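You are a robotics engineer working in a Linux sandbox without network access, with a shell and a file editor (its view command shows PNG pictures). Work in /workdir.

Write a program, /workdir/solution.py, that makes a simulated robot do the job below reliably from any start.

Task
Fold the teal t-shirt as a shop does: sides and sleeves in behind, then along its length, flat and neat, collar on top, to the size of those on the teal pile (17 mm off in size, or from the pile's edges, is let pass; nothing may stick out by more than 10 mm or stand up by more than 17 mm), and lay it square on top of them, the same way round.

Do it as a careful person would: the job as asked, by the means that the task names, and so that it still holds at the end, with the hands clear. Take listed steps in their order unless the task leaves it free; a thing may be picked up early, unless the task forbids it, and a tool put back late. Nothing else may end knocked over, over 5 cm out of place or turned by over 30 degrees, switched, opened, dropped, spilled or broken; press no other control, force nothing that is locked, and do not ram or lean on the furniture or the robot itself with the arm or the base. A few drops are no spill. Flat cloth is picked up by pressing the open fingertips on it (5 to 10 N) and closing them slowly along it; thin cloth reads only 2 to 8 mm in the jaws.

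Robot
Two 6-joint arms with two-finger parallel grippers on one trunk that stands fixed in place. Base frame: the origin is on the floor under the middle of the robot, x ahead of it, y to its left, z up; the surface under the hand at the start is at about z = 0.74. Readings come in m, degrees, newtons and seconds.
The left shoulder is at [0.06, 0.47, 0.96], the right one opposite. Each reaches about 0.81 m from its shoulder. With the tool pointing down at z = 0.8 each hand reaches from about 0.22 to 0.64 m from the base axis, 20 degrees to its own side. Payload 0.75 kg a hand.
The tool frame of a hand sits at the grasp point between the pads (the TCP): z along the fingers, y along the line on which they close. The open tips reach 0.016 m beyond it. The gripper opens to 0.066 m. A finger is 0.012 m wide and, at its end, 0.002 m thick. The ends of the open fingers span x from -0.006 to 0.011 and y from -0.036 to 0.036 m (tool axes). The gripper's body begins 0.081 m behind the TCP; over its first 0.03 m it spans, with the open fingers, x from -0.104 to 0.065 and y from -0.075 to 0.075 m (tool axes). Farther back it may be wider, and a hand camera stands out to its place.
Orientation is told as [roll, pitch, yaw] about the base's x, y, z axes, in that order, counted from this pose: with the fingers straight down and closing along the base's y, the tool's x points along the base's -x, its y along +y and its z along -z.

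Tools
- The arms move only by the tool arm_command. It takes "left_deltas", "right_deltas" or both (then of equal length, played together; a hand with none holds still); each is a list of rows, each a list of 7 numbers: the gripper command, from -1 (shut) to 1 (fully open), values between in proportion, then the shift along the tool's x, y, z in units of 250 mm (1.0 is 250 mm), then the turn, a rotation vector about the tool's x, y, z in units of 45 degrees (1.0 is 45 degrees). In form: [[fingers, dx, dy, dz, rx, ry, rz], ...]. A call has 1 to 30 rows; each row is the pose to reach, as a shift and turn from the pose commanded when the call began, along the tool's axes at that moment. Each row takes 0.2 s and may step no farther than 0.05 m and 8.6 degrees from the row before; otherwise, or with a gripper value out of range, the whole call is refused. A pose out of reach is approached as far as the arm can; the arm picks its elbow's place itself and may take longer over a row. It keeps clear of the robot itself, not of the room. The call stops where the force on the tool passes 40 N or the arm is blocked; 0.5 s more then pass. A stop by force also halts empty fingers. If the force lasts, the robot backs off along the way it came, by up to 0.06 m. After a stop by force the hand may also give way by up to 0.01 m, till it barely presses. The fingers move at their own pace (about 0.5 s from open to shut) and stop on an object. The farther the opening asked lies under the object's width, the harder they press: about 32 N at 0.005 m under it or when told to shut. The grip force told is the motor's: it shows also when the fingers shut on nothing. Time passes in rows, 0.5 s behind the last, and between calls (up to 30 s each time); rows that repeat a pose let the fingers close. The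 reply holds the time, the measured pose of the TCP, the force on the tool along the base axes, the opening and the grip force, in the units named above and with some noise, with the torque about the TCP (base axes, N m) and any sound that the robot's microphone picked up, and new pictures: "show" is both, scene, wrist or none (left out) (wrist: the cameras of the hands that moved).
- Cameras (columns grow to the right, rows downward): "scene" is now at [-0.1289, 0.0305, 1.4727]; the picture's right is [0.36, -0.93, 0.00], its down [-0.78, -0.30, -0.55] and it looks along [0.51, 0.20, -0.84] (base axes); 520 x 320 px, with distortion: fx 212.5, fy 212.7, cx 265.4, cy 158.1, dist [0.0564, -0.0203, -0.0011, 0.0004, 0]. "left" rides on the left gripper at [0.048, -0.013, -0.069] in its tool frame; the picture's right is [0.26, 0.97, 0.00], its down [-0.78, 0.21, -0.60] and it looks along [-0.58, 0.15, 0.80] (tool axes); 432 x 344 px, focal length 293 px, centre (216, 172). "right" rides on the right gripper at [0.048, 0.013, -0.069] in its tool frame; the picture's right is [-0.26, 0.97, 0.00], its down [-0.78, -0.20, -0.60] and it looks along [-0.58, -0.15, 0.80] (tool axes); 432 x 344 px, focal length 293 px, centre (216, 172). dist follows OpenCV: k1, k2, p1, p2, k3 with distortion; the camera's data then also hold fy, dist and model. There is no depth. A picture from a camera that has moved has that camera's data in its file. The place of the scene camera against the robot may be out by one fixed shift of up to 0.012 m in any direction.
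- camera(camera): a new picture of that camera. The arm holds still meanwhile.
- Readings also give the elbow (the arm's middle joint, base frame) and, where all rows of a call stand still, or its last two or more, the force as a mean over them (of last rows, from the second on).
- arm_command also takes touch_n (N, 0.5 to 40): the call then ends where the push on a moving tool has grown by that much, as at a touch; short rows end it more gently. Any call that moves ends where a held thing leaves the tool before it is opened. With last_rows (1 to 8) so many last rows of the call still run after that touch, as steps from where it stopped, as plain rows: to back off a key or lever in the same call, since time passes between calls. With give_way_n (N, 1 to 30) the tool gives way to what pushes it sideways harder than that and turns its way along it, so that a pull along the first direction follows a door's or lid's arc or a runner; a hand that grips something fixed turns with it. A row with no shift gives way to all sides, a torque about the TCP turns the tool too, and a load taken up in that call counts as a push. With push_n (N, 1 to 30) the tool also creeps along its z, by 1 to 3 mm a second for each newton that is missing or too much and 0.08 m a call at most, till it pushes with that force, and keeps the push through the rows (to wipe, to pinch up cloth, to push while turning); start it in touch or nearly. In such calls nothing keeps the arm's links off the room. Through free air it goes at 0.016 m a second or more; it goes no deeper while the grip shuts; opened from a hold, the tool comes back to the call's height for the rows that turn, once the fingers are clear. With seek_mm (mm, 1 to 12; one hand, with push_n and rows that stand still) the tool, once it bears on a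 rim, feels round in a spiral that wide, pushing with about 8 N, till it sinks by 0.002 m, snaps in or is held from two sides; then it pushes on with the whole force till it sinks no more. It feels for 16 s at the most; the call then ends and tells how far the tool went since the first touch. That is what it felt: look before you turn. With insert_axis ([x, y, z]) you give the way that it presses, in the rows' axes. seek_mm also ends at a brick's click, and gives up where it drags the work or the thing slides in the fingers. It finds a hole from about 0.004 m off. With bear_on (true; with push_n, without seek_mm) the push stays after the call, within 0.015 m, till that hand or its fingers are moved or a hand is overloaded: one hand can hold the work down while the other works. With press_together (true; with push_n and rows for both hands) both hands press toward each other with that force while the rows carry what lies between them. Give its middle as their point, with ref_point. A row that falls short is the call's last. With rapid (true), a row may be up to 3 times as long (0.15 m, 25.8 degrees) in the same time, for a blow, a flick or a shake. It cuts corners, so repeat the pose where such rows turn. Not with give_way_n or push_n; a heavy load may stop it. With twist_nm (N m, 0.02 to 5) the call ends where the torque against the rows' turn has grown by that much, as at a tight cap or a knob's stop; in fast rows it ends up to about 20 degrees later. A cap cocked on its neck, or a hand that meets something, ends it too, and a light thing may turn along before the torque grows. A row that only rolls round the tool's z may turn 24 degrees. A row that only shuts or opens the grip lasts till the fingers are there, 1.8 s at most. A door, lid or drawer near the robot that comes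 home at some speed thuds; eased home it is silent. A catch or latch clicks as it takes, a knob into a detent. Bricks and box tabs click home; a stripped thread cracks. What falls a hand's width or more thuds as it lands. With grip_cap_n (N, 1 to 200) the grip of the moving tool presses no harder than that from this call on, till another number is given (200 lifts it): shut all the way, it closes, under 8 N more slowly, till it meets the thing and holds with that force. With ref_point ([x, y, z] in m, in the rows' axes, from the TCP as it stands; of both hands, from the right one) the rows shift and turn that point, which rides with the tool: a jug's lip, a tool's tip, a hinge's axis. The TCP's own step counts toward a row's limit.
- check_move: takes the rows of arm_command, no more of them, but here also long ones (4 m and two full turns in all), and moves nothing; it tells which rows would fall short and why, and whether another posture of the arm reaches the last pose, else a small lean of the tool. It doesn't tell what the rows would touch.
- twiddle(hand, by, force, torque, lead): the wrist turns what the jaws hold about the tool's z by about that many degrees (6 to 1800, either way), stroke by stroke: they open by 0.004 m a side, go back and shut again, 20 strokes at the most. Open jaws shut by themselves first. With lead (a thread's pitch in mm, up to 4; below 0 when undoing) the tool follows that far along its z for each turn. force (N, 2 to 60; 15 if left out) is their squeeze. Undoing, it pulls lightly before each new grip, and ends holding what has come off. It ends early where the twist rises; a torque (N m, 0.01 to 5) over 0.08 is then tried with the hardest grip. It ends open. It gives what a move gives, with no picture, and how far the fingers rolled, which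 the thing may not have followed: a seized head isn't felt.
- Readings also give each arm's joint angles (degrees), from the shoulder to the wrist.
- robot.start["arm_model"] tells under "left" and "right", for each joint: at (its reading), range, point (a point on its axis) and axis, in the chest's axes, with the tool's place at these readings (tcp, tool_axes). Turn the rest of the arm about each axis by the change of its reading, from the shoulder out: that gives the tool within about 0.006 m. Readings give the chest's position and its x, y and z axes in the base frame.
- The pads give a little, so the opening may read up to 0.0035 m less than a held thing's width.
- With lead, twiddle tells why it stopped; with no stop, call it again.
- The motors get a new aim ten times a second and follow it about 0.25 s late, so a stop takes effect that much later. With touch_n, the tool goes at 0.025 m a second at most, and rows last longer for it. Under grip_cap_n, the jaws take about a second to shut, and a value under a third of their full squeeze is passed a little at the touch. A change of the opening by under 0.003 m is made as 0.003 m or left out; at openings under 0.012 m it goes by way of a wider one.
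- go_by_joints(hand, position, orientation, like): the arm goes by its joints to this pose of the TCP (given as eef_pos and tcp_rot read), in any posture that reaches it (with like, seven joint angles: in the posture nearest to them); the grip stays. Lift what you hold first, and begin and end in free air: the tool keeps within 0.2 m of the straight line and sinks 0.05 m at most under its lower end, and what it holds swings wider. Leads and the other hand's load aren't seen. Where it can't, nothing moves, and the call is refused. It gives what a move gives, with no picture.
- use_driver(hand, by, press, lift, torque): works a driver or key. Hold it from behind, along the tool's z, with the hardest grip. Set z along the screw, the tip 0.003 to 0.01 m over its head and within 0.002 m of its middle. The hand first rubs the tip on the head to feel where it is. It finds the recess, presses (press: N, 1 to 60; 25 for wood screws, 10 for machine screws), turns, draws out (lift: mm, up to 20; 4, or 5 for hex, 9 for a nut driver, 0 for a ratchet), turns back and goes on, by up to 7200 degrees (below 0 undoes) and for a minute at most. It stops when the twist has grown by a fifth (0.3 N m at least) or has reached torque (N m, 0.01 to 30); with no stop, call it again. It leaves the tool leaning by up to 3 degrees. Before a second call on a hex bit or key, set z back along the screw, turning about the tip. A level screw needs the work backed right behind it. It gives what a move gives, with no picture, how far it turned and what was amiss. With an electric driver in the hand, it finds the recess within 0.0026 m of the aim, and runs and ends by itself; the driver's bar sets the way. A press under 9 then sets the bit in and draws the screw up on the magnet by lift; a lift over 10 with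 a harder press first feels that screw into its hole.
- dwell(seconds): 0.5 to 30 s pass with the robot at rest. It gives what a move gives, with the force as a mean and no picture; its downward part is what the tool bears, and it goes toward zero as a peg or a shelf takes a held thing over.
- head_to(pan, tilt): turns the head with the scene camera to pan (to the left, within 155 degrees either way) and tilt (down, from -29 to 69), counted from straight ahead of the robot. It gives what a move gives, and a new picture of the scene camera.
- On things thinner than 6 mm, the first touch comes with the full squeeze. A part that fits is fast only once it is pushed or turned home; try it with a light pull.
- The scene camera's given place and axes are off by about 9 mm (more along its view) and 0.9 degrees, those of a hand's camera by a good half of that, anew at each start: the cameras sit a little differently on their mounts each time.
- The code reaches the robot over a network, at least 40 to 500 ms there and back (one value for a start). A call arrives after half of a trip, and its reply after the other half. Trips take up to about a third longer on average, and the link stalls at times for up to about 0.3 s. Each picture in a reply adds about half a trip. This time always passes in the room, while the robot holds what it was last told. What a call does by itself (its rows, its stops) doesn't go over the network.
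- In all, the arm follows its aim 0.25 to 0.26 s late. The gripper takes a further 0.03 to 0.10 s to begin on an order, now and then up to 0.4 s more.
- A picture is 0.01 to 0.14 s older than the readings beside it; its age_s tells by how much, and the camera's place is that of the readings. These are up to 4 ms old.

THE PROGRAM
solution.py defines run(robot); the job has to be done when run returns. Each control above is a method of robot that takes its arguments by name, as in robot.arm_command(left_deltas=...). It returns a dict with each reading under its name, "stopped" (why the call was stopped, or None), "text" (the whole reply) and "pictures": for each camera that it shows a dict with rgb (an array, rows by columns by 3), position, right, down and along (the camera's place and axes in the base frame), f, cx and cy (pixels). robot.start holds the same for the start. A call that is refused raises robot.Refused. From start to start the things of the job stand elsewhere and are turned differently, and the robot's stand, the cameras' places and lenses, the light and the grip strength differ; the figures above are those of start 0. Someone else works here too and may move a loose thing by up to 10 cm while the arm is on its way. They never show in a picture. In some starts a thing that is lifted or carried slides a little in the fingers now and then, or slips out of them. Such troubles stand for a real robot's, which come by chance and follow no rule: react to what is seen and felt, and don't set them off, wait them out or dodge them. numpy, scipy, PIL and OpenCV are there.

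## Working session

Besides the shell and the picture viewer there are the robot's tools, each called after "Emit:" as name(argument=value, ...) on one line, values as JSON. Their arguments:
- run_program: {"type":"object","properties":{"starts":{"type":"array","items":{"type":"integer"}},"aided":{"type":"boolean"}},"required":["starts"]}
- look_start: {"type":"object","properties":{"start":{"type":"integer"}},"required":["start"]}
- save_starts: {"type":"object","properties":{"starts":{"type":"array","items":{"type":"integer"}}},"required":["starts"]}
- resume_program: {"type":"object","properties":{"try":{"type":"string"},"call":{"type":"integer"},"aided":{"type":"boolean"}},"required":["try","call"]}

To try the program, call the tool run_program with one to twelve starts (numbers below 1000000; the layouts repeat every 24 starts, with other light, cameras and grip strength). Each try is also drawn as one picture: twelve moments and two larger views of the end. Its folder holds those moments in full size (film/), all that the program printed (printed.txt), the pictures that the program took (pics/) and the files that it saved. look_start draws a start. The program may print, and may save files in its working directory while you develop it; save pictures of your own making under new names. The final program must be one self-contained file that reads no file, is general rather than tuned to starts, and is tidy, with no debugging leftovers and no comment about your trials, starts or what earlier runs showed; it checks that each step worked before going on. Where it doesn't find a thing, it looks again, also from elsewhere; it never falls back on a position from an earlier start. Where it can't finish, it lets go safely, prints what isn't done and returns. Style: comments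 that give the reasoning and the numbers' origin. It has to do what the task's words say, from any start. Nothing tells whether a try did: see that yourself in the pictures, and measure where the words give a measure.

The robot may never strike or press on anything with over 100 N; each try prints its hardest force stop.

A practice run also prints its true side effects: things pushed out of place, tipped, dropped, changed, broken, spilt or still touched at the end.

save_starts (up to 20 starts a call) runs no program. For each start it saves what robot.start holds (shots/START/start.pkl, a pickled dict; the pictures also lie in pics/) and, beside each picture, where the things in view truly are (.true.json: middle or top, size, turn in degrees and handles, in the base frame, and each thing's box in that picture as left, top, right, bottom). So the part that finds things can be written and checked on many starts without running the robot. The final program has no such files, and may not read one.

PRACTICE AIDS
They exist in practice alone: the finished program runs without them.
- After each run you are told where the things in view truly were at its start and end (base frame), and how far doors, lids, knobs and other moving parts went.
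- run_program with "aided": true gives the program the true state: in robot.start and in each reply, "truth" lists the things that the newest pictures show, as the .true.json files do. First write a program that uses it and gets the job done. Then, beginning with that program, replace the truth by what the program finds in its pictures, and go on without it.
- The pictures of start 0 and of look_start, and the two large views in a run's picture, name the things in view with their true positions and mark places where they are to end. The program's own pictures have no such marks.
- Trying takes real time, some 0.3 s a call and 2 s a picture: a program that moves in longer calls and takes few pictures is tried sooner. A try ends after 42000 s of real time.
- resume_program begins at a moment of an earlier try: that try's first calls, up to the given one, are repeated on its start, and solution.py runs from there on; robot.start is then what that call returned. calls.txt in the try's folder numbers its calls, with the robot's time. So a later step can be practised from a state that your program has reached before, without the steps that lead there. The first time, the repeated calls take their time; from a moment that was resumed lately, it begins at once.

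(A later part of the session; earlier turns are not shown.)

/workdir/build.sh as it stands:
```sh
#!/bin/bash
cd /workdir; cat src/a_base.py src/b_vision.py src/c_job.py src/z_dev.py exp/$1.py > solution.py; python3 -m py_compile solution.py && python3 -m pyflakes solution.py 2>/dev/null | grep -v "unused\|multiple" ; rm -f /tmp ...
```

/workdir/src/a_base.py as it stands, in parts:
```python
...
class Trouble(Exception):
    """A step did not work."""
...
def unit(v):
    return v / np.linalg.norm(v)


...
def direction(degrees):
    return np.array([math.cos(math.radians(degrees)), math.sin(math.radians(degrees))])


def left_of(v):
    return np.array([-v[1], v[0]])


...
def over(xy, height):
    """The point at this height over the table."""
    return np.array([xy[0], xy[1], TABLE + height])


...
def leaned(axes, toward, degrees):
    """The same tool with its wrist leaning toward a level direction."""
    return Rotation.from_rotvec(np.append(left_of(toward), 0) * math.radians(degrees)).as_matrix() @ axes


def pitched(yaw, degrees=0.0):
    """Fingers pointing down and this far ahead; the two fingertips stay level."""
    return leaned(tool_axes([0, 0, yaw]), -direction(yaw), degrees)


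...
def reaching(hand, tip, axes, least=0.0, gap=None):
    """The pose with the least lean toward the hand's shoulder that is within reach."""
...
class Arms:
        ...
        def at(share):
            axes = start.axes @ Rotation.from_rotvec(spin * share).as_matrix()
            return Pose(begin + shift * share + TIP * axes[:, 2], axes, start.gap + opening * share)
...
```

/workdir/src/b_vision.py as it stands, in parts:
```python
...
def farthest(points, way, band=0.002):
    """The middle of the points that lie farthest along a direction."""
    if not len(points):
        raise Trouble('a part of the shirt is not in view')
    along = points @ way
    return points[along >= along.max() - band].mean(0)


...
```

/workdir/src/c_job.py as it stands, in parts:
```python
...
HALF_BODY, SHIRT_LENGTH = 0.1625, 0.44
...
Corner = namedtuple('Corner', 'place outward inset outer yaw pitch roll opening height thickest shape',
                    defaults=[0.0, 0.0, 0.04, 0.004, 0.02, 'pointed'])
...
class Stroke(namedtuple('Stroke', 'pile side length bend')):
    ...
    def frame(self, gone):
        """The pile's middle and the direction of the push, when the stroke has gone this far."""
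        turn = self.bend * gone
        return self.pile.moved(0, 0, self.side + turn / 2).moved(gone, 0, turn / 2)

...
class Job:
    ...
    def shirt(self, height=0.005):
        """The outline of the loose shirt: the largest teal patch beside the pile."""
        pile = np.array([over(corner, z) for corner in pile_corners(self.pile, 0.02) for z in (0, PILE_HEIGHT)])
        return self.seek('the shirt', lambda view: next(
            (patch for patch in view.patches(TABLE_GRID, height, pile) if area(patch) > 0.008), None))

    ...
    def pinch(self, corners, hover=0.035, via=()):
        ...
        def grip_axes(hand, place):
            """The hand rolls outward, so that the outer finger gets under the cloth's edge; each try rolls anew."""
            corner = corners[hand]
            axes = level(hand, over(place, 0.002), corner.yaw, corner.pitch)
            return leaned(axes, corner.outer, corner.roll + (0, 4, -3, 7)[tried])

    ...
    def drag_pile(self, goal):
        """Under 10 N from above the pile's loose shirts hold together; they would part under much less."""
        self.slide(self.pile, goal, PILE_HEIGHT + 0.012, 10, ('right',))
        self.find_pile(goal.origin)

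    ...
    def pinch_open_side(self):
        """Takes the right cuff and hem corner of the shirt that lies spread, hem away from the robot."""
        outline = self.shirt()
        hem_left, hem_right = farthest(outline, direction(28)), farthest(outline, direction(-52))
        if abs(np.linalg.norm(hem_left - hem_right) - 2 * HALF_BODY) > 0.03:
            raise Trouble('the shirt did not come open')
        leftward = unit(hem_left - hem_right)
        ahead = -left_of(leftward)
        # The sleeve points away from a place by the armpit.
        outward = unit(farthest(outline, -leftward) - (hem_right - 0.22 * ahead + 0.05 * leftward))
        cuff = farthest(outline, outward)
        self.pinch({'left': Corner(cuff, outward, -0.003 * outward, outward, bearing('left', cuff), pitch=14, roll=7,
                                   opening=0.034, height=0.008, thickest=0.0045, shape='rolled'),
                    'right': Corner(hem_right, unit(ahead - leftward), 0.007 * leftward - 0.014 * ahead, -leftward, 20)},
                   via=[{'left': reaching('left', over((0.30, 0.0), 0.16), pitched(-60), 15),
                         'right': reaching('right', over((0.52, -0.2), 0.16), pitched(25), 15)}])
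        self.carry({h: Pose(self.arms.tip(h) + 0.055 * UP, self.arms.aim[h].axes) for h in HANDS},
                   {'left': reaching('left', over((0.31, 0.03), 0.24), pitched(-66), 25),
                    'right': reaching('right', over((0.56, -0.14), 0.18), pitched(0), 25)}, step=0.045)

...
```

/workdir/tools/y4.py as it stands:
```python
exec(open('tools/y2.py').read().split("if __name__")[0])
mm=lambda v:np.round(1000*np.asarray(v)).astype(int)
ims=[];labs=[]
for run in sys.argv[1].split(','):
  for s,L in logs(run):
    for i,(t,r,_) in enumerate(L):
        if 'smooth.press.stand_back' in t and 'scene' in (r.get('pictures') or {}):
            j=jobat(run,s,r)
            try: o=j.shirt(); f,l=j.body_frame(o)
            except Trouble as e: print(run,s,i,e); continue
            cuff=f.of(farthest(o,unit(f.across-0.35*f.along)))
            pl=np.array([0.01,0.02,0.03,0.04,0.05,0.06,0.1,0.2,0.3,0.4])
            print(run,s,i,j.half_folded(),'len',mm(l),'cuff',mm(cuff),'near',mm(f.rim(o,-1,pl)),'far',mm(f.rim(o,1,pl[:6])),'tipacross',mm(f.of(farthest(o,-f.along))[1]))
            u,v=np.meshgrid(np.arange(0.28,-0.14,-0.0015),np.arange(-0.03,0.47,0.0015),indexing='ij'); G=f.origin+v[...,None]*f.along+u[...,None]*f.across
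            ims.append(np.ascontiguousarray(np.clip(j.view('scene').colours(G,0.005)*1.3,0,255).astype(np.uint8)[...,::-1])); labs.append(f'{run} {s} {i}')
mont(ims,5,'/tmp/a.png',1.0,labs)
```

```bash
        (cuff_along, cuff), (hem_along, hem) = (frame.of(self.arms.tip(hand)) for hand in HANDS)
        fold, hem_fold = STRIP
        cuff_end, hem_end = 2 * fold - cuff, 2 * hem_fold - hem
        # Where a fold runs aslant of the shirt, what is folded over it also shifts along the shirt.
        cuff_slant = (NEAR_FOLD[0] - NEAR_FOLD[1]) / 0.315
        hem_slant = cuff_slant + (fold - hem_fold - NEAR_FOLD[0] + NEAR_FOLD[1]) / 0.22

        def sides(at_cuff, at_hem, turn, lean):
            """Each hand's place is given across the shirt and over the table; leaning, the fingers lay it flat."""
            left = frame.at(cuff_along - cuff_slant * (cuff - at_cuff[0]), at_cuff[0])
            right = frame.at(hem_along - hem_slant * (hem - at_hem[0]), at_hem[0])
            return {'left': reaching('left', over(left, at_cuff[1]), leaned(pitched(yaw + turn), -across, min(lean, 12))),
                    'right': reaching('right', over(right, at_hem[1]), leaned(pitched(yaw + lean / 2), -across, lean))}
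        self.carry(sides((cuff - 0.04, 0.055), (hem - 0.012, 0.035), 15, 0),
                   sides((hem_fold + 0.01, 0.11), (hem_fold + 0.005, 0.072), 0, 0),
                   sides((cuff_end + 0.07, 0.08), (hem_end + 0.035, 0.058), -5, 8), step=0.035)
        # The hands stop short and go on by what the strip is still too wide: a fold moves half as far as its edge.
        rest, middle = 0.025, np.arange(-0.05, 0.07, 0.02)
        for _ in range(3):
            station = sides((cuff_end + rest, 0.022), (hem_end + rest, 0.015), -6, 16)
            self.carry(self.against_trail(station), step=0.03, show='both')
            outline = self.shirt(0.008)
            excess = np.median(frame.rim(outline, 1, middle) + frame.rim(outline, -1, middle)) - fold
            if excess < 0.003:
                break
            rest -= min(2 * excess, 0.04)
        self.let_go(left=-0.03 * unit(across + 0.3 * along), right=-0.02 * across)

    def fold_length(self):
        """Lays the hem half over the sleeves, so that they stay in when the shirt is turned over."""
        outline, strip = self.shirt(), self.strip()

        def near_edge(outline):
            """The frame of the strip's near edge at the sleeves, and the frame of its middle there."""
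            middle = strip.moved(strip.of(outline)[:, 0].min() + 0.1)
            point, normal = edge(outline, -strip.across, middle.origin, 0.06)
            return Frame(point, left_of(normal)), middle
        # The hanging hem half will hide the far edge, so the near one has to tell where the middle is.
        edge_to_middle = Frame.way_to(*near_edge(outline))
        # The left hand reaches only the near corner, and only aslant; pitched, the hands also clear each other.
        corners = {}
        for hand, pitch in zip(HANDS, (29, -10)):
            aside, yaw = -SIDE[hand] * strip.across, heading(strip.along) + 90 - 35 * SIDE[hand]
            outward = unit(strip.along + aside)
            corners[hand] = Corner(farthest(outline, outward), outward, -0.01 * (strip.along + aside),
                                   direction(yaw - 90), yaw, pitch, roll=7)
        places = self.pinch(corners, via=[{h: Pose(over(c.place + [0, 0.1 * SIDE[h]], 0.16), pitched(c.yaw, c.pitch))
                                           for h, c in corners.items()}])
        left, right = (strip.of(self.arms.tip(hand)) for hand in HANDS)
        start, (askew, half) = (left + right) / 2, (right - left) / 2
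        # The hem reaches beyond the grips by their distance from it and by the 19 mm that the pinch gathered.
        end = HEM_SHORT + np.mean([strip.of(place)[0] for place in places.values()]) - start[0] + 0.019

        def hem(frame, along, height, slope, leans):
            """The grip that is nearer the hem's edge leads in the cloth's own direction, or the strip hangs askew."""
            ahead, up = askew * direction(slope)
            return {h: reaching(h, over(frame.at(along - SIDE[h] * ahead, -SIDE[h] * (half + 0.003)),
                                        height - SIDE[h] * up),
                                leaned(pitched(corners[h].yaw, corners[h].pitch), -SIDE[h] * frame.along, lean))
                    for h, lean in zip(HANDS, leans)}
        # The hands share too little room for the whole fold, so they first draw the strip on, to y = -0.195.
        grip = strip.moved(*start)
        self.carry(hem(grip, 0.02, 0.1, 50, (8, 0)), step=0.035)
        self.carry(self.against_trail(hem(grip, grip.origin[1] + 0.195, 0.225, 75, (18, 0))), step=0.035, show='both')
        outline = self.shirt()
        collar = near_edge(outline)[0].moved(*edge_to_middle)
        # The hands stay as far off the strip's middle as they gripped it; the hem falls 3 mm outward.
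        collar = collar.moved(collar.of(outline)[:, 0].min(), 0.8 * start[1] - 0.003)
        self.carry(hem(collar, end + 0.17, 0.22, 90, (12, 0)), hem(collar, end + 0.05, 0.095, 120, (4, 16)),
                   step=0.04, show='both')
        self.carry(self.against_trail(hem(collar, end, 0.032, 170, (0, 26))), step=0.03, show='both')
        self.let_go(left=-0.03 * collar.along, right=-0.03 * collar.along)

    # ---- onto the pile

    def stage(self):
        """Turns the folded shirt's collar end toward the robot; it lags the fingers by a twelfth of the turn."""
        shirt = self.packet(direction(-90))[0]
        for _ in range(3):
            lag = shirt.turn_to(STAGE) / 12
            self.slide(shirt, STAGE.moved(0, 0, lag), 0.03, 4, skew=min(40, 6 * lag))
            shirt = self.packet(STAGE.along)[0]
            if shirt.near(STAGE, 0.03, 10):
                return
        raise Trouble('the folded shirt does not slide')

    def true_up(self):
        """Pushes the pile's top shirt back where it has slipped off those below it to the left."""
        pieces = self.view('scene').patches(grid_round(self.pile.origin, 0.25, 0.002), 2 / 3 * PILE_HEIGHT)
        slip = np.median(self.pile.rim(np.vstack([self.pile.origin, *pieces]), -1, (-0.05, 0, 0.05))) - PILE_WIDTH / 2
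        # A neat pile reads up to 15 mm; the shirts' round edges make a slip look 15 mm less than it is.
        stroke = Stroke(self.pile, -90, slip + 0.025, 0)
        if slip > 0.022 and stroke.possible(0):
            self.push_pile(stroke)

    def fetch_pile(self):
        """Slides the pile onto the bench: one hand brings it within reach of both, and both turn it."""
        self.track_pile()
        for _ in range(14):
            way = BENCH.origin - self.pile.origin
            if way[1] > 0.03:
                # Short legs: even if the top shirt came along alone, its middle would stay over the others.
                leg = unit(way) * min(np.linalg.norm(way) + 0.01, 0.08)
                self.drag_pile(Frame(self.pile.origin + leg, self.pile.along))
            else:
                # The soft arms take up about 7 degrees of a turn.
                goal = BENCH.moved(0, 0, np.clip(2 * self.pile.turn_to(BENCH), -7, 7))
                self.slide(self.pile, goal, PILE_HEIGHT + 0.02, 6, part=0.006)
                self.find_pile(goal.origin)
            self.true_up()
            if self.pile.near(BENCH, 0.025, 8):
                return
        if not self.pile.near(BENCH, 0.045, 15):
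            raise Trouble('the pile does not slide')

    def turn_onto_pile(self):
        """Takes the folded shirt by both ends of its crease, lets it hang and lays it face up on the pile."""
        shirt, length = self.packet(STAGE.along)

        def holding(frame, along, half, height, lean=0):
            yaw = heading(frame.along)
            return {h: reaching(h, over(frame.at(along, half * SIDE[h]), height),
                                leaned(pitched(yaw + (90 - lean / 2) * SIDE[h], -14), -frame.along, lean))
                    for h in HANDS}
        self.pinch({h: Corner(shirt.at(length / 2 - 0.008, 0.09 * SIDE[h]), unit(SIDE[h] * shirt.across + shirt.along),
                              -0.008 * shirt.along - 0.02 * SIDE[h] * shirt.across, shirt.along,
                              heading(shirt.along) + 90 * SIDE[h], pitch=-14, roll=4, opening=0.045, height=0.015,
                              shape='rounded') for h in HANDS},
                   hover=0.075, via=[holding(shirt, 0.1, 0.1, 0.2)])
        left, right = (self.arms.tip(hand)[:2] for hand in HANDS)
        start, half = Frame((left + right) / 2, -left_of(unit(left - right))), np.linalg.norm(left - right) / 2
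        # Of how far the grips seem off the shirt's middle, some 40 % is the scene camera's error.
        goal = self.pile.moved(-PILE_LENGTH / 2, 0.6 * shirt.of(start.origin)[1]).moved(*LAY)

        def at(along, height, lean=0):
            return holding(goal, along, half + 0.002, PILE_HEIGHT + height, lean)
        # The collar end touches down at the pile's far end, and the rest is lowered toward the robot.
        self.carry(holding(start, 0, half, 0.08), holding(start, 0.01, half + 0.002, 0.3), at(0.225, 0.255),
                   at(0.21, 0.21, 4), at(0.16, 0.15, 8), at(0.06, 0.08, 12), step=0.045, show='both')
        self.carry(self.against_trail(at(0, 0.024, 15)), step=0.025, show='both')
        self.let_go(left=-0.02 * goal.along, right=-0.02 * goal.along)

    def pat(self):
        """Presses the air out from under the shirt's thickest places: the shoulders, the sleeves and the crease."""
        def above(place, height):
            tip = over(self.pile.at(*place), PILE_HEIGHT + height)
            return {'right': reaching('right', tip, pitched(heading(self.pile.along)), gap=OPEN)}
        rows = (0.095, 0.022), (0.06, -0.04), (0.02, 0.03), (-0.035, -0.04), (-0.092, 0.04)
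        places = [(along, side * across) for along, across in rows for side in (1, -1)]
        self.arms.move(above(places[0], 0.1))
        for place in places:
            self.arms.move(*(above(place, height) for height in (0.06, 0.008, 0.008, 0.07)), step=0.035)
        self.stand_back(hands=('right',))

    def lay_on_pile(self):
        """Lays the shirt on, and checks from above that it keeps within 17 mm of the pile's edges."""
        # From this far the hand's camera is off by centimetres, but by the same in each look.
        seen = self.pile.way_to(self.from_above(PILE_HEIGHT)[0])
        self.attempt(self.turn_onto_pile, 2)
        self.pat()
        self.laid = self.folded(PILE_HEIGHT + 0.026, self.pile.origin).way_to(self.pile)
        outline = self.pile.moved(*seen).of(self.from_above(PILE_HEIGHT + 0.013)[1])
        if np.max(np.abs(outline) - (PILE_LENGTH / 2, PILE_WIDTH / 2)) > 0.017:
            raise Trouble('the shirt does not lie square on the pile')

    def return_pile(self):
        """Pushes the pile back by its lowest shirt: pressing on top would slide the folded shirt off.

        It may end 5 cm and 30 degrees from its place; the aim is half of that.
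        """
        for _ in range(9):
            strokes = [] if self.pile.near(self.home, 0.025, 15) else way_home(self.pile, self.home)[1]
            if not strokes:
                break
            self.push_pile(strokes[0])
        if not self.pile.near(self.home, 0.04, 25):
            raise Trouble('the pile is not back in its place')

    def give_up(self):
        """Lets go of the shirt and leaves the pile in its place."""
        self.put_down()
        if self.home is not None:
            self.track_pile()
            self.return_pile()


def run(robot):
    job = Job(robot)
    steps = [('finding the pile', job.survey),
             ('folding the first side in', job.fold_first_side),
             ('folding the second side in', lambda: job.attempt(job.fold_far_side, 2)),
             ('folding the shirt along its length', lambda: job.attempt(job.fold_length, 2)),
             ('turning the folded shirt', job.stage),
             ('fetching the pile', job.fetch_pile),
             ('laying the shirt square on the pile', job.lay_on_pile),
             ('putting the pile back', job.return_pile)]
    # An outline that has no shape to speak of ends in an error of numpy's or OpenCV's.
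    mishaps = Trouble, robot.Refused, ValueError, cv2.error
    try:
        while steps:
            steps[0][1]()
            del steps[0]
        print('Done: the shirt lies folded on the pile.')
    except mishaps as trouble:
        print(f'Stopped, since {trouble}. Not done: {", ".join(name for name, _ in steps[:-1] or steps)}.')
        try:
            job.give_up()
        except mishaps as trouble:
            print(f'The pile may not be in its place, since {trouble}.')
EOF
python3 - <<'EOF'
p='/workdir/src/a_base.py'; s=open(p).read()
def rep(a,b):
    global s
    assert s.count(a)==1,(s.count(a),a)
    s=s.replace(a,b)
rep('''"""Folds the teal t-shirt and lays it on the teal pile."""
''','''"""Folds the teal t-shirt as a shop does and lays it square on the teal pile.

The heap is shaken out by its sleeves and laid crosswise on its face, collar to the left. Both sides are
folded onto its back, then the hem half over them. Lifted by its crease, the folded shirt turns over
onto the pile, collar on top. That takes both hands, and the left one does not reach the pile where it
stands, so the pile is slid to the middle of the table for it and pushed back afterward.

Lengths are in metres and angles in degrees, in the base frame; heights count from the table.
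"""
''')
rep('''OPEN = 0.066
UP =''','''WRIST = 0.2 + TIP    # from the wrist to the fingertips
OPEN = 0.066
AHEAD = np.array([1.0, 0.0])
UP =''')
rep("wrist = tip - (0.2 + TIP) * axes[:, 2] - SHOULDER[hand]","wrist = tip - WRIST * axes[:, 2] - SHOULDER[hand]")
rep("""From the arm model: the wrist lies 0.2 m behind the TCP, the upper arm is 0.306 m long and
    cranked by 11.3 degrees, and the forearm is 0.3 m long.""","""From the arm model: the upper arm is 0.306 m long and cranked by 11.3 degrees, and the forearm is 0.3 m long.""")
open(p,'w').write(s)
p='/workdir/src/b_vision.py'; s=open(p).read()
rep("""    inside = np.zeros(grid.shape[:2], np.uint8)
    cv2.fillPoly(inside, [np.ascontiguousarray(np.round((outline - grid[0, 0]) / 0.002).astype(np.int32)[:, ::-1])], 1)
    return np.sum((cv2.erode(inside, np.ones((15, 15))) > 0) & (tealness(view.colours(grid, height)) < 0.04)) * 0.002 ** 2
""","""    inside = cv2.fillPoly(np.zeros(grid.shape[:2], np.uint8), [cells_of(outline, grid)], 1)
    well_inside = cv2.erode(inside, np.ones((15, 15))) > 0
    return np.sum(well_inside & (tealness(view.colours(grid, height)) < 0.04)) * 0.002 ** 2
""")
rep("""    inside = np.zeros(grid.shape[:2], np.uint8)
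    cells = np.round((outline - grid[0, 0]) / 0.002).astype(np.int32)[:, ::-1]
    cv2.fillConvexPoly(inside, cv2.convexHull(np.ascontiguousarray(cells)), 1)
""","""    inside = cv2.fillConvexPoly(np.zeros(grid.shape[:2], np.uint8), cv2.convexHull(cells_of(outline, grid)), 1)
""")
rep("""            cells = np.round((cover - grid[0, 0]) / cell).astype(np.int32)[:, ::-1]
            cv2.fillConvexPoly(teal, cv2.convexHull(np.ascontiguousarray(cells)), -1.0)
""","""            cv2.fillConvexPoly(teal, cv2.convexHull(cells_of(cover, grid)), -1.0)
""")
rep('''def tealness(rgb):''','''def cells_of(places, grid):
    """The column and the row of each place on a grid, as OpenCV takes them."""
    cells = np.round((places - grid[0, 0]) / (grid[1, 0, 0] - grid[0, 0, 0]))
    return np.ascontiguousarray(cells[:, ::-1], np.int32)


def tealness(rgb):''')
open(p,'w').write(s)
p='/workdir/tools/dry8.py'; s=open(p).read()
rep("def slide(way,h,*a,**k):","def slide(w0,w1,h,*a,**k):")
rep("pile[0]=way[-1] if","pile[0]=w1 if")
rep("Job.slide(j,way,h,*a,**k)","Job.slide(j,w0,w1,h,*a,**k)")
rep("j.push(s)","j.push_pile(s)")
open(p,'w').write(s)
EOF
awk 'length>120{print FILENAME": "FNR": "length}' src/a_base.py src/b_vision.py src/c_job.py; python3 tools/dry8.py
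```

```text
src/c_job.py: 538: 121
src/c_job.py: 649: 122
[ 0.36 -0.42] True [ 0.36 -0.34] True [ 0.37 -0.26] True [ 0.38 -0.18] True [ 0.38 -0.19] True 
[ 0.54 -0.53] True [ 0.51 -0.46] True [ 0.47 -0.39] True [ 0.44 -0.31] True [ 0.4  -0.24] True [ 0.37 -0.18] True [ 0.38 -0.19] True 
[ 0.55 -0.56] True [ 0.51 -0.48] True [ 0.48 -0.41] True [ 0.44 -0.34] True [ 0.41 -0.27] True [ 0.38 -0.19] True [ 0.38 -0.19] True 
[ 0.34 -0.52] True [ 0.35 -0.44] True [ 0.36 -0.36] True [ 0.36 -0.28] True [ 0.37 -0.2 ] True [ 0.38 -0.19] True 
[ 0.35 -0.32] True [ 0.36 -0.24] True [ 0.38 -0.18] True [ 0.38 -0.19] True 
[ 0.45 -0.42] True [ 0.43 -0.34] True [ 0.4  -0.27] True [ 0.38 -0.19] True [ 0.38 -0.19] True 
stand_back                                         {'slack': 0.031, 'j7': 128.279, 'bend': 60.377, 'gap': 0.177, 'near': 0.241, 'low': 0.214}
                                                   {'slack': 0.034, 'j7': 33.425, 'bend': 50.764, 'gap': 0.132, 'near': 0.249, 'low': 0.222}
lay_crosswise.carry                                {'slack': 0.005, 'j7': 112.913, 'bend': 32.851, 'gap': 0.121, 'near': 0.375, 'low': 0.19}
smooth.press                                       {'slack': 0.017, 'j7': 26.513, 'bend': 38.159, 'gap': 0.171, 'near': 0.258, 'low': 0.086}
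smooth.press.stand_back                            {'slack': 0.02, 'j7': 26.513, 'bend': 43.065, 'gap': 0.196, 'near': 0.241, 'low': 0.116}
fold_far_side.pinch_far_side.pinch                 {'slack': 0.002, 'j7': 123.477, 'bend': 62.946, 'gap': 0.197, 'near': 0.26, 'low': 0.081}
fold_far_side.carry                                {'slack': 0.004, 'j7': 163.636, 'bend': 22.712, 'gap': 0.153, 'near': 0.278, 'low': 0.082}
fold_far_side.let_go.stand_back                    {'slack': 0.031, 'j7': 166.347, 'bend': 22.713, 'gap': 0.153, 'near': 0.207, 'low': 0.083}
fold_length.pinch                                  {'slack': 0.008, 'j7': 60.121, 'bend': 41.023, 'gap': 0.024, 'near': 0.247, 'low': 0.042}
fold_length.c2.carry                               {'slack': 0.005, 'j7': 76.132, 'bend': 20.213, 'gap': 0.013, 'near': 0.459, 'low': 0.063}
fold_length.let_go.stand_back                      {'slack': 0.005, 'j7': 80.546, 'bend': 17.647, 'gap': 0.014, 'near': 0.241, 'low': 0.064}
stage.slide.slide.press                            {'slack': 0.017, 'j7': 111.267, 'bend': 17.318, 'gap': 0.01, 'near': 0.248, 'low': 0.078}
stage.slide.slide.press.stand_back                 {'slack': 0.02, 'j7': 77.749, 'bend': 22.737, 'gap': 0.052, 'near': 0.241, 'low': 0.111}
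fetch_pile.drag_pile.slide.slide.press             {'slack': 0.02, 'j7': 75.938, 'bend': 41.406, 'gap': 0.508, 'near': 0.245, 'low': 0.146}
fetch_pile.drag_pile.slide.slide.press.stand_back  {'slack': 0.033, 'j7': 75.938, 'bend': 48.206, 'gap': 0.48, 'near': 0.241, 'low': 0.176}
fetch_pile.true_up.push_pile.press                 {'slack': 0.004, 'j7': 172.899, 'bend': 26.23, 'gap': 0.319, 'near': 0.213, 'low': 0.054}
fetch_pile.true_up.push_pile.press.stand_back      {'slack': 0.005, 'j7': 172.768, 'bend': 29.914, 'gap': 0.319, 'near': 0.213, 'low': 0.069}
fetch_pile.slide.slide.press                       {'slack': 0.004, 'j7': 98.757, 'bend': 23.769, 'gap': 0.021, 'near': 0.245, 'low': 0.116}
fetch_pile.slide.slide.press.stand_back            {'slack': 0.004, 'j7': 69.541, 'bend': 30.703, 'gap': 0.044, 'near': 0.241, 'low': 0.16}
look_down                                          {'slack': 0.041, 'j7': 135.559, 'bend': 72.278, 'gap': 0.482, 'near': 0.246, 'low': 0.382}
turn_onto_pile.pinch                               {'slack': 0.009, 'j7': 152.121, 'bend': 58.216, 'gap': 0.06, 'near': 0.253, 'low': 0.08}
turn_onto_pile.carry                               {'slack': 0.005, 'j7': 156.775, 'bend': 21.122, 'gap': 0.049, 'near': 0.315, 'low': 0.114}
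turn_onto_pile.let_go.stand_back                   {'slack': 0.016, 'j7': 159.13, 'bend': 21.172, 'gap': 0.049, 'near': 0.239, 'low': 0.149}
pat                                                {'slack': 0.027, 'j7': 55.128, 'bend': 44.038, 'gap': 0.474, 'near': 0.264, 'low': 0.142}
pat.stand_back                                     {'slack': 0.04, 'j7': 42.419, 'bend': 58.878, 'gap': 0.576, 'near': 0.241, 'low': 0.235}
return_pile.push_pile.press                        {'slack': 0.004, 'j7': 164.448, 'bend': 1.823, 'gap': 0.331, 'near': 0.21, 'low': 0.054}
return_pile.push_pile.press.stand_back             {'slack': 0.005, 'j7': 164.212, 'bend': 3.76, 'gap': 0.331, 'near': 0.211, 'low': 0.062}
```

```bash
cd /workdir && python3 - <<'EOF'
p='/workdir/src/c_job.py'; s=open(p).read()
def rep(a,b):
    global s
    assert s.count(a)==1,(s.count(a),a)
    s=s.replace(a,b)
rep("""        outline = self.shirt()
        hem_left, hem_right = farthest(outline, direction(28)), farthest(outline, direction(-52))
        if abs(np.linalg.norm(hem_left - hem_right) - 2 * HALF_BODY) > 0.03:
            raise Trouble('the shirt did not come open')
        leftward = unit(hem_left - hem_right)
        ahead = -left_of(leftward)
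        # The sleeve points away from a place by the armpit.
        outward = unit(farthest(outline, -leftward) - (hem_right - 0.22 * ahead + 0.05 * leftward))""",
"""        outline = self.shirt()
        hem, other_end = farthest(outline, direction(-52)), farthest(outline, direction(28))
        if abs(np.linalg.norm(other_end - hem) - 2 * HALF_BODY) > 0.03:
            raise Trouble('the shirt did not come open')
        leftward = unit(other_end - hem)
        ahead = -left_of(leftward)
        # The sleeve points away from a place by the armpit.
        outward = unit(farthest(outline, -leftward) - (hem - 0.22 * ahead + 0.05 * leftward))""")
rep("Corner(hem_right, unit(ahead","Corner(hem, unit(ahead")
rep("""            left = frame.at(cuff_along - cuff_slant * (cuff - at_cuff[0]), at_cuff[0])
            right = frame.at(hem_along - hem_slant * (hem - at_hem[0]), at_hem[0])
            return {'left': reaching('left', over(left, at_cuff[1]), leaned(pitched(yaw + turn), -across, min(lean, 12))),
                    'right': reaching('right', over(right, at_hem[1]), leaned(pitched(yaw + lean / 2), -across, lean))}
""","""            left = over(frame.at(cuff_along - cuff_slant * (cuff - at_cuff[0]), at_cuff[0]), at_cuff[1])
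            right = over(frame.at(hem_along - hem_slant * (hem - at_hem[0]), at_hem[0]), at_hem[1])
            return {'left': reaching('left', left, leaned(pitched(yaw + turn), -across, min(lean, 12))),
                    'right': reaching('right', right, leaned(pitched(yaw + lean / 2), -across, lean))}
""")
rep("The hand rolls outward, so that the outer finger gets under the cloth's edge; each try rolls anew.","The wrist leans outward, so that the outer finger bears on the table; each try leans anew.")
rep("Under 10 N from above the pile's loose shirts hold together; they would part under much less.","Pressed on with 10 N, the pile's loose shirts slide as one.")
rep("# Of how far the grips seem off the shirt's middle, some 40 % is the scene camera's error.","# How far the grips seem off the shirt's middle is partly the camera's error: make up for 60 % of it.")
open(p,'w').write(s)
EOF
awk 'length>120{print FILENAME": "FNR": "length}' src/a_base.py src/b_vision.py src/c_job.py
# offline check of the tidied vision code against the logged results
python3 tools/y4.py 087 | cut -c1-60 | head -8; python3 tools/y7.py 087 last 216 | cut -c1-100
cat > tools/lint.py <<'EOF'
import ast,sys,builtins
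src=open(sys.argv[1]).read(); t=ast.parse(src)
defs=set(); uses=set(); attrs=set(); meths=set()
for n in ast.walk(t):
    if isinstance(n,(ast.FunctionDef,ast.ClassDef)): defs.add(n.name)
    if isinstance(n,ast.arg): defs.add(n.arg)
    if isinstance(n,ast.alias): defs.add(n.asname or n.name)
    if isinstance(n,ast.ExceptHandler) and n.name: defs.add(n.name)
    if isinstance(n,ast.Name): (defs if isinstance(n.ctx,ast.Store) else uses).add(n.id)
    if isinstance(n,ast.Attribute):
        attrs.add(n.attr)
        if isinstance(n.value,ast.Name) and n.value.id in('self','job') and isinstance(n.ctx,ast.Load): meths.add(n.attr)
        if isinstance(n.ctx,ast.Store): defs.add(n.attr)
print('undefined',uses-defs-set(dir(builtins))); print('unused',defs-uses-attrs); print('missing attrs',meths-defs)
for f in ast.walk(t):
    if isinstance(f,ast.FunctionDef):
        st={n.id for n in ast.walk(f) if isinstance(n,ast.Name) and isinstance(n.ctx,ast.Store)}|{a.arg for a in f.args.args}; ld={n.id for n in ast.walk(f) if isinstance(n,ast.Name) and isinstance(n.ctx,ast.Load)}
        if st-ld-{'_','self'}: print(f.name,'unused locals',st-ld-{'_','self'})
EOF
cat src/a_base.py src/b_vision.py src/c_job.py > /tmp/final.py; python3 tools/lint.py /tmp/final.py; ./build.sh p5
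```

```text
087 216 29 True len 440 cuff [109 254] near [51 56 59 59 62 
087 217 29 True len 442 cuff [111 248] near [ 0 38 48 59 69 
087 218 29 True len 447 cuff [110 236] near [36 51 65 77 85 
087 219 29 True len 434 cuff [101 247] near [52 67 69 70 70 
087 224 29 True len 440 cuff [117 245] near [61 77 87 89 89 
087 225 29 False len 428 cuff [ 91 258] near [ 0  0  0  0  0
087 225 42 False len 449 cuff [105 241] near [  0  82  96  9
087 225 55 True len 451 cuff [108 243] near [67 86 96 99 99 
087 216 66 top -23 size [219 181] mid [-3 -3] over -1 print [0. 0. 0.] L [-14 -10 -10  -8  -7  -8  -
087 216 90 top 32 size [231 204] mid [4 0] over 8 print [ 11. -22.  -6.] L [-5 -3 -1  2  4  5  6  8 
undefined set()
unused {'run', '_', '__init__'}
missing attrs set()
```

Emit:
run_program(starts=[242,243,245,248,249,251,252,253,254,255,256,257], aided=true)

```text
start 242: the program ran to its end; ended at 334 s after 114 calls; force stops 0; side effects: none; picture: runs/088_start242/film.png
truly, at the start (base frame, m): teal t-shirt middle [0.386, -0.03, 0.768], its own corners (two of the hem, then the upper outer ends) [[0.321, -0.022, 0.742], [0.363, -0.104, 0.742], [0.397, -0.125, 0.741], [0.329, 0.045, 0.741]], the middle of its top edge [0.487, -0.034, 0.742], 20% lying open; folded teal t-shirt middle [0.357, -0.592, 0.792], turned -117.0 degrees; folded teal t-shirt middle [0.356, -0.596, 0.771], turned -116.0 degrees; folded teal t-shirt middle [0.363, -0.593, 0.75], turned -119.0 degrees
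truly, at the end (base frame, m): teal t-shirt middle [0.349, -0.587, 0.814], its own corners (two of the hem, then the upper outer ends) [[0.46, -0.58, 0.807], [0.415, -0.645, 0.81], [0.431, -0.588, 0.817], [0.336, -0.654, 0.81]], the middle of its top edge [0.457, -0.626, 0.804], 28% lying open; folded teal t-shirt middle [0.354, -0.596, 0.792], turned -120.0 degrees; folded teal t-shirt middle [0.354, -0.6, 0.771], turned -118.0 degrees; folded teal t-shirt middle [0.362, -0.597, 0.75], turned -119.0 degrees
Done: the shirt lies folded on the pile.

start 243: the program ran to its end; ended at 322 s after 109 calls; force stops 0; side effects: none; picture: runs/088_start243/film.png
truly, at the start (base frame, m): teal t-shirt middle [0.446, -0.095, 0.768], its own corners (two of the hem, then the upper outer ends) [[0.388, -0.065, 0.742], [0.399, -0.156, 0.742], [0.423, -0.189, 0.741], [0.419, -0.006, 0.741]], the middle of its top edge [0.54, -0.135, 0.742], 21% lying open; folded teal t-shirt middle [0.443, -0.523, 0.792], turned -74.0 degrees; folded teal t-shirt middle [0.45, -0.528, 0.771], turned -73.0 degrees; folded teal t-shirt middle [0.453, -0.518, 0.75], turned -75.0 degrees
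truly, at the end (base frame, m): teal t-shirt middle [0.427, -0.532, 0.815], its own corners (two of the hem, then the upper outer ends) [[0.516, -0.444, 0.807], [0.52, -0.581, 0.809], [0.455, -0.484, 0.82], [0.46, -0.575, 0.821]], the middle of its top edge [0.532, -0.5, 0.804], 28% lying open; folded teal t-shirt middle [0.436, -0.53, 0.792], turned -73.0 degrees; folded teal t-shirt middle [0.444, -0.536, 0.771], turned -72.0 degrees; folded teal t-shirt middle [0.447, -0.53, 0.75], turned -72.0 degrees
Done: the shirt lies folded on the pile.

start 245: the program ran to its end; ended at 358 s after 116 calls; force stops 0; side effects: none; picture: runs/088_start245/film.png
truly, at the start (base frame, m): teal t-shirt middle [0.4, -0.067, 0.768], its own corners (two of the hem, then the upper outer ends) [[0.336, -0.052, 0.742], [0.368, -0.138, 0.742], [0.4, -0.164, 0.741], [0.352, 0.013, 0.741]], the middle of its top edge [0.5, -0.083, 0.742], 20% lying open
truly, at the end (base frame, m): teal t-shirt middle [0.39, -0.651, 0.813], its own corners (two of the hem, then the upper outer ends) [[0.483, -0.575, 0.807], [0.5, -0.719, 0.807], [0.418, -0.586, 0.82], [0.441, -0.689, 0.809]], the middle of its top edge [0.498, -0.643, 0.804], 28% lying open; folded teal t-shirt middle [0.393, -0.645, 0.792], turned -78.0 degrees; folded teal t-shirt middle [0.401, -0.647, 0.771], turned -77.0 degrees; folded teal t-shirt middle [0.404, -0.642, 0.75], turned -77.0 degrees
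Done: the shirt lies folded on the pile.

start 248: the program ran to its end; ended at 392 s after 125 calls; force stops 0; side effects: none; picture: runs/088_start248/film.png
truly, at the start (base frame, m): teal t-shirt middle [0.381, -0.036, 0.768], its own corners (two of the hem, then the upper outer ends) [[0.33, 0.005, 0.742], [0.321, -0.086, 0.742], [0.339, -0.123, 0.741], [0.373, 0.057, 0.741]], the middle of its top edge [0.464, -0.095, 0.742], 20% lying open
truly, at the end (base frame, m): teal t-shirt middle [0.325, -0.509, 0.815], its own corners (two of the hem, then the upper outer ends) [[0.391, -0.432, 0.804], [0.414, -0.524, 0.809], [0.353, -0.443, 0.821], [0.381, -0.562, 0.814]], the middle of its top edge [0.427, -0.481, 0.804], 27% lying open; folded teal t-shirt middle [0.334, -0.507, 0.792], turned -72.0 degrees; folded teal t-shirt middle [0.343, -0.51, 0.771], turned -69.0 degrees; folded teal t-shirt middle [0.347, -0.505, 0.75], turned -71.0 degrees
Done: the shirt lies folded on the pile.

start 249: the program ran to its end; ended at 387 s after 126 calls; force stops 0; side effects: none; picture: runs/088_start249/film.png
truly, at the start (base frame, m): teal t-shirt middle [0.358, -0.017, 0.768], its own corners (two of the hem, then the upper outer ends) [[0.307, 0.025, 0.742], [0.298, -0.067, 0.742], [0.315, -0.104, 0.741], [0.351, 0.076, 0.741]], the middle of its top edge [0.441, -0.076, 0.742], 21% lying open
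truly, at the end (base frame, m): teal t-shirt middle [0.533, -0.61, 0.814], its own corners (two of the hem, then the upper outer ends) [[0.653, -0.634, 0.807], [0.589, -0.699, 0.81], [0.605, -0.589, 0.819], [0.52, -0.679, 0.812]], the middle of its top edge [0.616, -0.68, 0.805], 27% lying open; folded teal t-shirt middle [0.537, -0.608, 0.792], turned -123.0 degrees
Done: the shirt lies folded on the pile.

start 251: the program ran to its end; ended at 343 s after 103 calls; force stops 0; side effects: none; picture: runs/088_start251/film.png
truly, at the start (base frame, m): teal t-shirt middle [0.446, 0.076, 0.768], its own corners (two of the hem, then the upper outer ends) [[0.381, 0.069, 0.742], [0.44, -0.001, 0.742], [0.478, -0.015, 0.741], [0.375, 0.136, 0.741]], the middle of its top edge [0.546, 0.094, 0.742], 20% lying open; folded teal t-shirt middle [0.354, -0.384, 0.792], turned -82.0 degrees; folded teal t-shirt middle [0.36, -0.385, 0.771], turned -81.0 degrees; folded teal t-shirt middle [0.365, -0.379, 0.75], turned -84.0 degrees
truly, at the end (base frame, m): teal t-shirt middle [0.35, -0.404, 0.814], its own corners (two of the hem, then the upper outer ends) [[0.457, -0.339, 0.807], [0.427, -0.433, 0.817], [0.402, -0.361, 0.823], [0.407, -0.45, 0.82]], the middle of its top edge [0.451, -0.409, 0.804], 27% lying open; folded teal t-shirt middle [0.352, -0.403, 0.792], turned -86.0 degrees; folded teal t-shirt middle [0.36, -0.408, 0.771], turned -85.0 degrees; folded teal t-shirt middle [0.365, -0.404, 0.75], turned -87.0 degrees
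Done: the shirt lies folded on the pile.

start 252: the program ran to its end; ended at 192 s after 72 calls; force stops 0; side effects: none; picture: runs/088_start252/film.png
truly, at the start (base frame, m): teal t-shirt middle [0.519, 0.007, 0.768], its own corners (two of the hem, then the upper outer ends) [[0.463, 0.041, 0.742], [0.469, -0.051, 0.742], [0.491, -0.085, 0.741], [0.497, 0.098, 0.741]], the middle of its top edge [0.611, -0.037, 0.742], 20% lying open
truly, at the end (base frame, m): teal t-shirt middle [0.428, 0.126, 0.745], its own corners (two of the hem, then the upper outer ends) [[0.552, -0.093, 0.748], [0.403, -0.078, 0.753], [0.447, 0.246, 0.75], [0.64, 0.232, 0.741]], the middle of its top edge [0.39, 0.322, 0.742], 72% lying open; folded teal t-shirt middle [0.481, -0.469, 0.792], turned -102.0 degrees; folded teal t-shirt middle [0.483, -0.483, 0.771], turned -101.0 degrees; folded teal t-shirt middle [0.489, -0.476, 0.75], turned -103.0 degrees
Stopped, since the cloth does not come into the fingers. Not done: folding the second side in, folding the shirt along its length, turning the folded shirt, fetching the pile, laying the shirt square on the pile.

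start 253: the program ran to its end; ended at 341 s after 112 calls; force stops 0; side effects: none; picture: runs/088_start253/film.png
truly, at the start (base frame, m): teal t-shirt middle [0.447, 0.078, 0.768], its own corners (two of the hem, then the upper outer ends) [[0.382, 0.09, 0.742], [0.419, 0.006, 0.742], [0.452, -0.018, 0.741], [0.395, 0.156, 0.741]], the middle of its top edge [0.548, 0.068, 0.742], 21% lying open
truly, at the end (base frame, m): teal t-shirt middle [0.416, -0.446, 0.813], its own corners (two of the hem, then the upper outer ends) [[0.538, -0.425, 0.807], [0.466, -0.564, 0.807], [0.49, -0.451, 0.823], [0.423, -0.5, 0.812]], the middle of its top edge [0.522, -0.479, 0.804], 29% lying open; folded teal t-shirt middle [0.42, -0.451, 0.792], turned -117.0 degrees; folded teal t-shirt middle [0.418, -0.453, 0.771], turned -116.0 degrees; folded teal t-shirt middle [0.424, -0.453, 0.75], turned -116.0 degrees
Done: the shirt lies folded on the pile.

start 254: the program ran to its end; ended at 143 s after 51 calls; force stops 0; side effects: none; picture: runs/088_start254/film.png
truly, at the start (base frame, m): teal t-shirt middle [0.485, 0.049, 0.768], its own corners (two of the hem, then the upper outer ends) [[0.42, 0.058, 0.742], [0.46, -0.024, 0.742], [0.493, -0.047, 0.741], [0.43, 0.125, 0.741]], the middle of its top edge [0.586, 0.041, 0.742], 20% lying open
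truly, at the end (base frame, m): teal t-shirt middle [0.355, 0.115, 0.749], its own corners (two of the hem, then the upper outer ends) [[0.328, -0.097, 0.762], [0.306, -0.088, 0.762], [0.409, 0.198, 0.745], [0.295, 0.196, 0.76]], the middle of its top edge [0.385, 0.308, 0.742], 46% lying open; folded teal t-shirt middle [0.475, -0.495, 0.792], turned -120.0 degrees; folded teal t-shirt middle [0.473, -0.499, 0.771], turned -119.0 degrees; folded teal t-shirt middle [0.48, -0.497, 0.75], turned -121.0 degrees
Stopped, since a corner cannot be reached. Not done: folding the shirt along its length, turning the folded shirt, fetching the pile, laying the shirt square on the pile.

start 255: the program ran to its end; ended at 384 s after 118 calls; force stops 0; side effects: none; picture: runs/088_start255/film.png
truly, at the start (base frame, m): teal t-shirt middle [0.474, -0.141, 0.768], its own corners (two of the hem, then the upper outer ends) [[0.409, -0.131, 0.742], [0.448, -0.214, 0.742], [0.481, -0.237, 0.741], [0.42, -0.064, 0.741]], the middle of its top edge [0.575, -0.15, 0.742], 21% lying open
truly, at the end (base frame, m): teal t-shirt middle [0.584, -0.609, 0.811], its own corners (two of the hem, then the upper outer ends) [[0.713, -0.596, 0.807], [0.635, -0.728, 0.786], [0.652, -0.662, 0.809], [0.603, -0.657, 0.808]], the middle of its top edge [0.685, -0.628, 0.809], 32% lying open
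Stopped, since the shirt does not lie square on the pile. Not done: laying the shirt square on the pile.

start 256: the program ran to its end; ended at 135 s after 49 calls; force stops 0; side effects: none; picture: runs/088_start256/film.png
truly, at the start (base frame, m): teal t-shirt middle [0.433, -0.032, 0.768], its own corners (two of the hem, then the upper outer ends) [[0.368, -0.02, 0.742], [0.405, -0.104, 0.742], [0.438, -0.128, 0.741], [0.381, 0.046, 0.741]], the middle of its top edge [0.534, -0.042, 0.742], 20% lying open
truly, at the end (base frame, m): teal t-shirt middle [0.369, 0.124, 0.749], its own corners (two of the hem, then the upper outer ends) [[0.351, -0.078, 0.763], [0.333, -0.096, 0.749], [0.421, 0.223, 0.753], [0.3, 0.226, 0.764]], the middle of its top edge [0.377, 0.32, 0.742], 47% lying open; folded teal t-shirt middle [0.46, -0.545, 0.792], turned -122.0 degrees; folded teal t-shirt middle [0.457, -0.549, 0.771], turned -121.0 degrees; folded teal t-shirt middle [0.465, -0.547, 0.75], turned -124.0 degrees
Stopped, since a corner cannot be reached. Not done: folding the shirt along its length, turning the folded shirt, fetching the pile, laying the shirt square on the pile.

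start 257: the program ran to its end; ended at 359 s after 129 calls; force stops 0; side effects: tee pile was pushed out of place; picture: runs/088_start257/film.png
truly, at the start (base frame, m): teal t-shirt middle [0.455, -0.091, 0.768], its own corners (two of the hem, then the upper outer ends) [[0.392, -0.074, 0.742], [0.422, -0.161, 0.742], [0.452, -0.188, 0.741], [0.41, -0.009, 0.741]], the middle of its top edge [0.555, -0.11, 0.742], 20% lying open
truly, at the end (base frame, m): teal t-shirt middle [0.501, -0.566, 0.815], its own corners (two of the hem, then the upper outer ends) [[0.596, -0.461, 0.767], [0.529, -0.619, 0.814], [0.565, -0.581, 0.817], [0.552, -0.614, 0.803]], the middle of its top edge [0.624, -0.603, 0.796], 31% lying open; folded teal t-shirt middle [0.504, -0.556, 0.792], turned -94.0 degrees; folded teal t-shirt middle [0.51, -0.559, 0.761], turned -91.0 degrees; folded teal t-shirt middle [0.508, -0.497, 0.75], turned -80.0 degrees
Stopped, since the shirt does not lie square on the pile. Not done: laying the shirt square on the pile.
```

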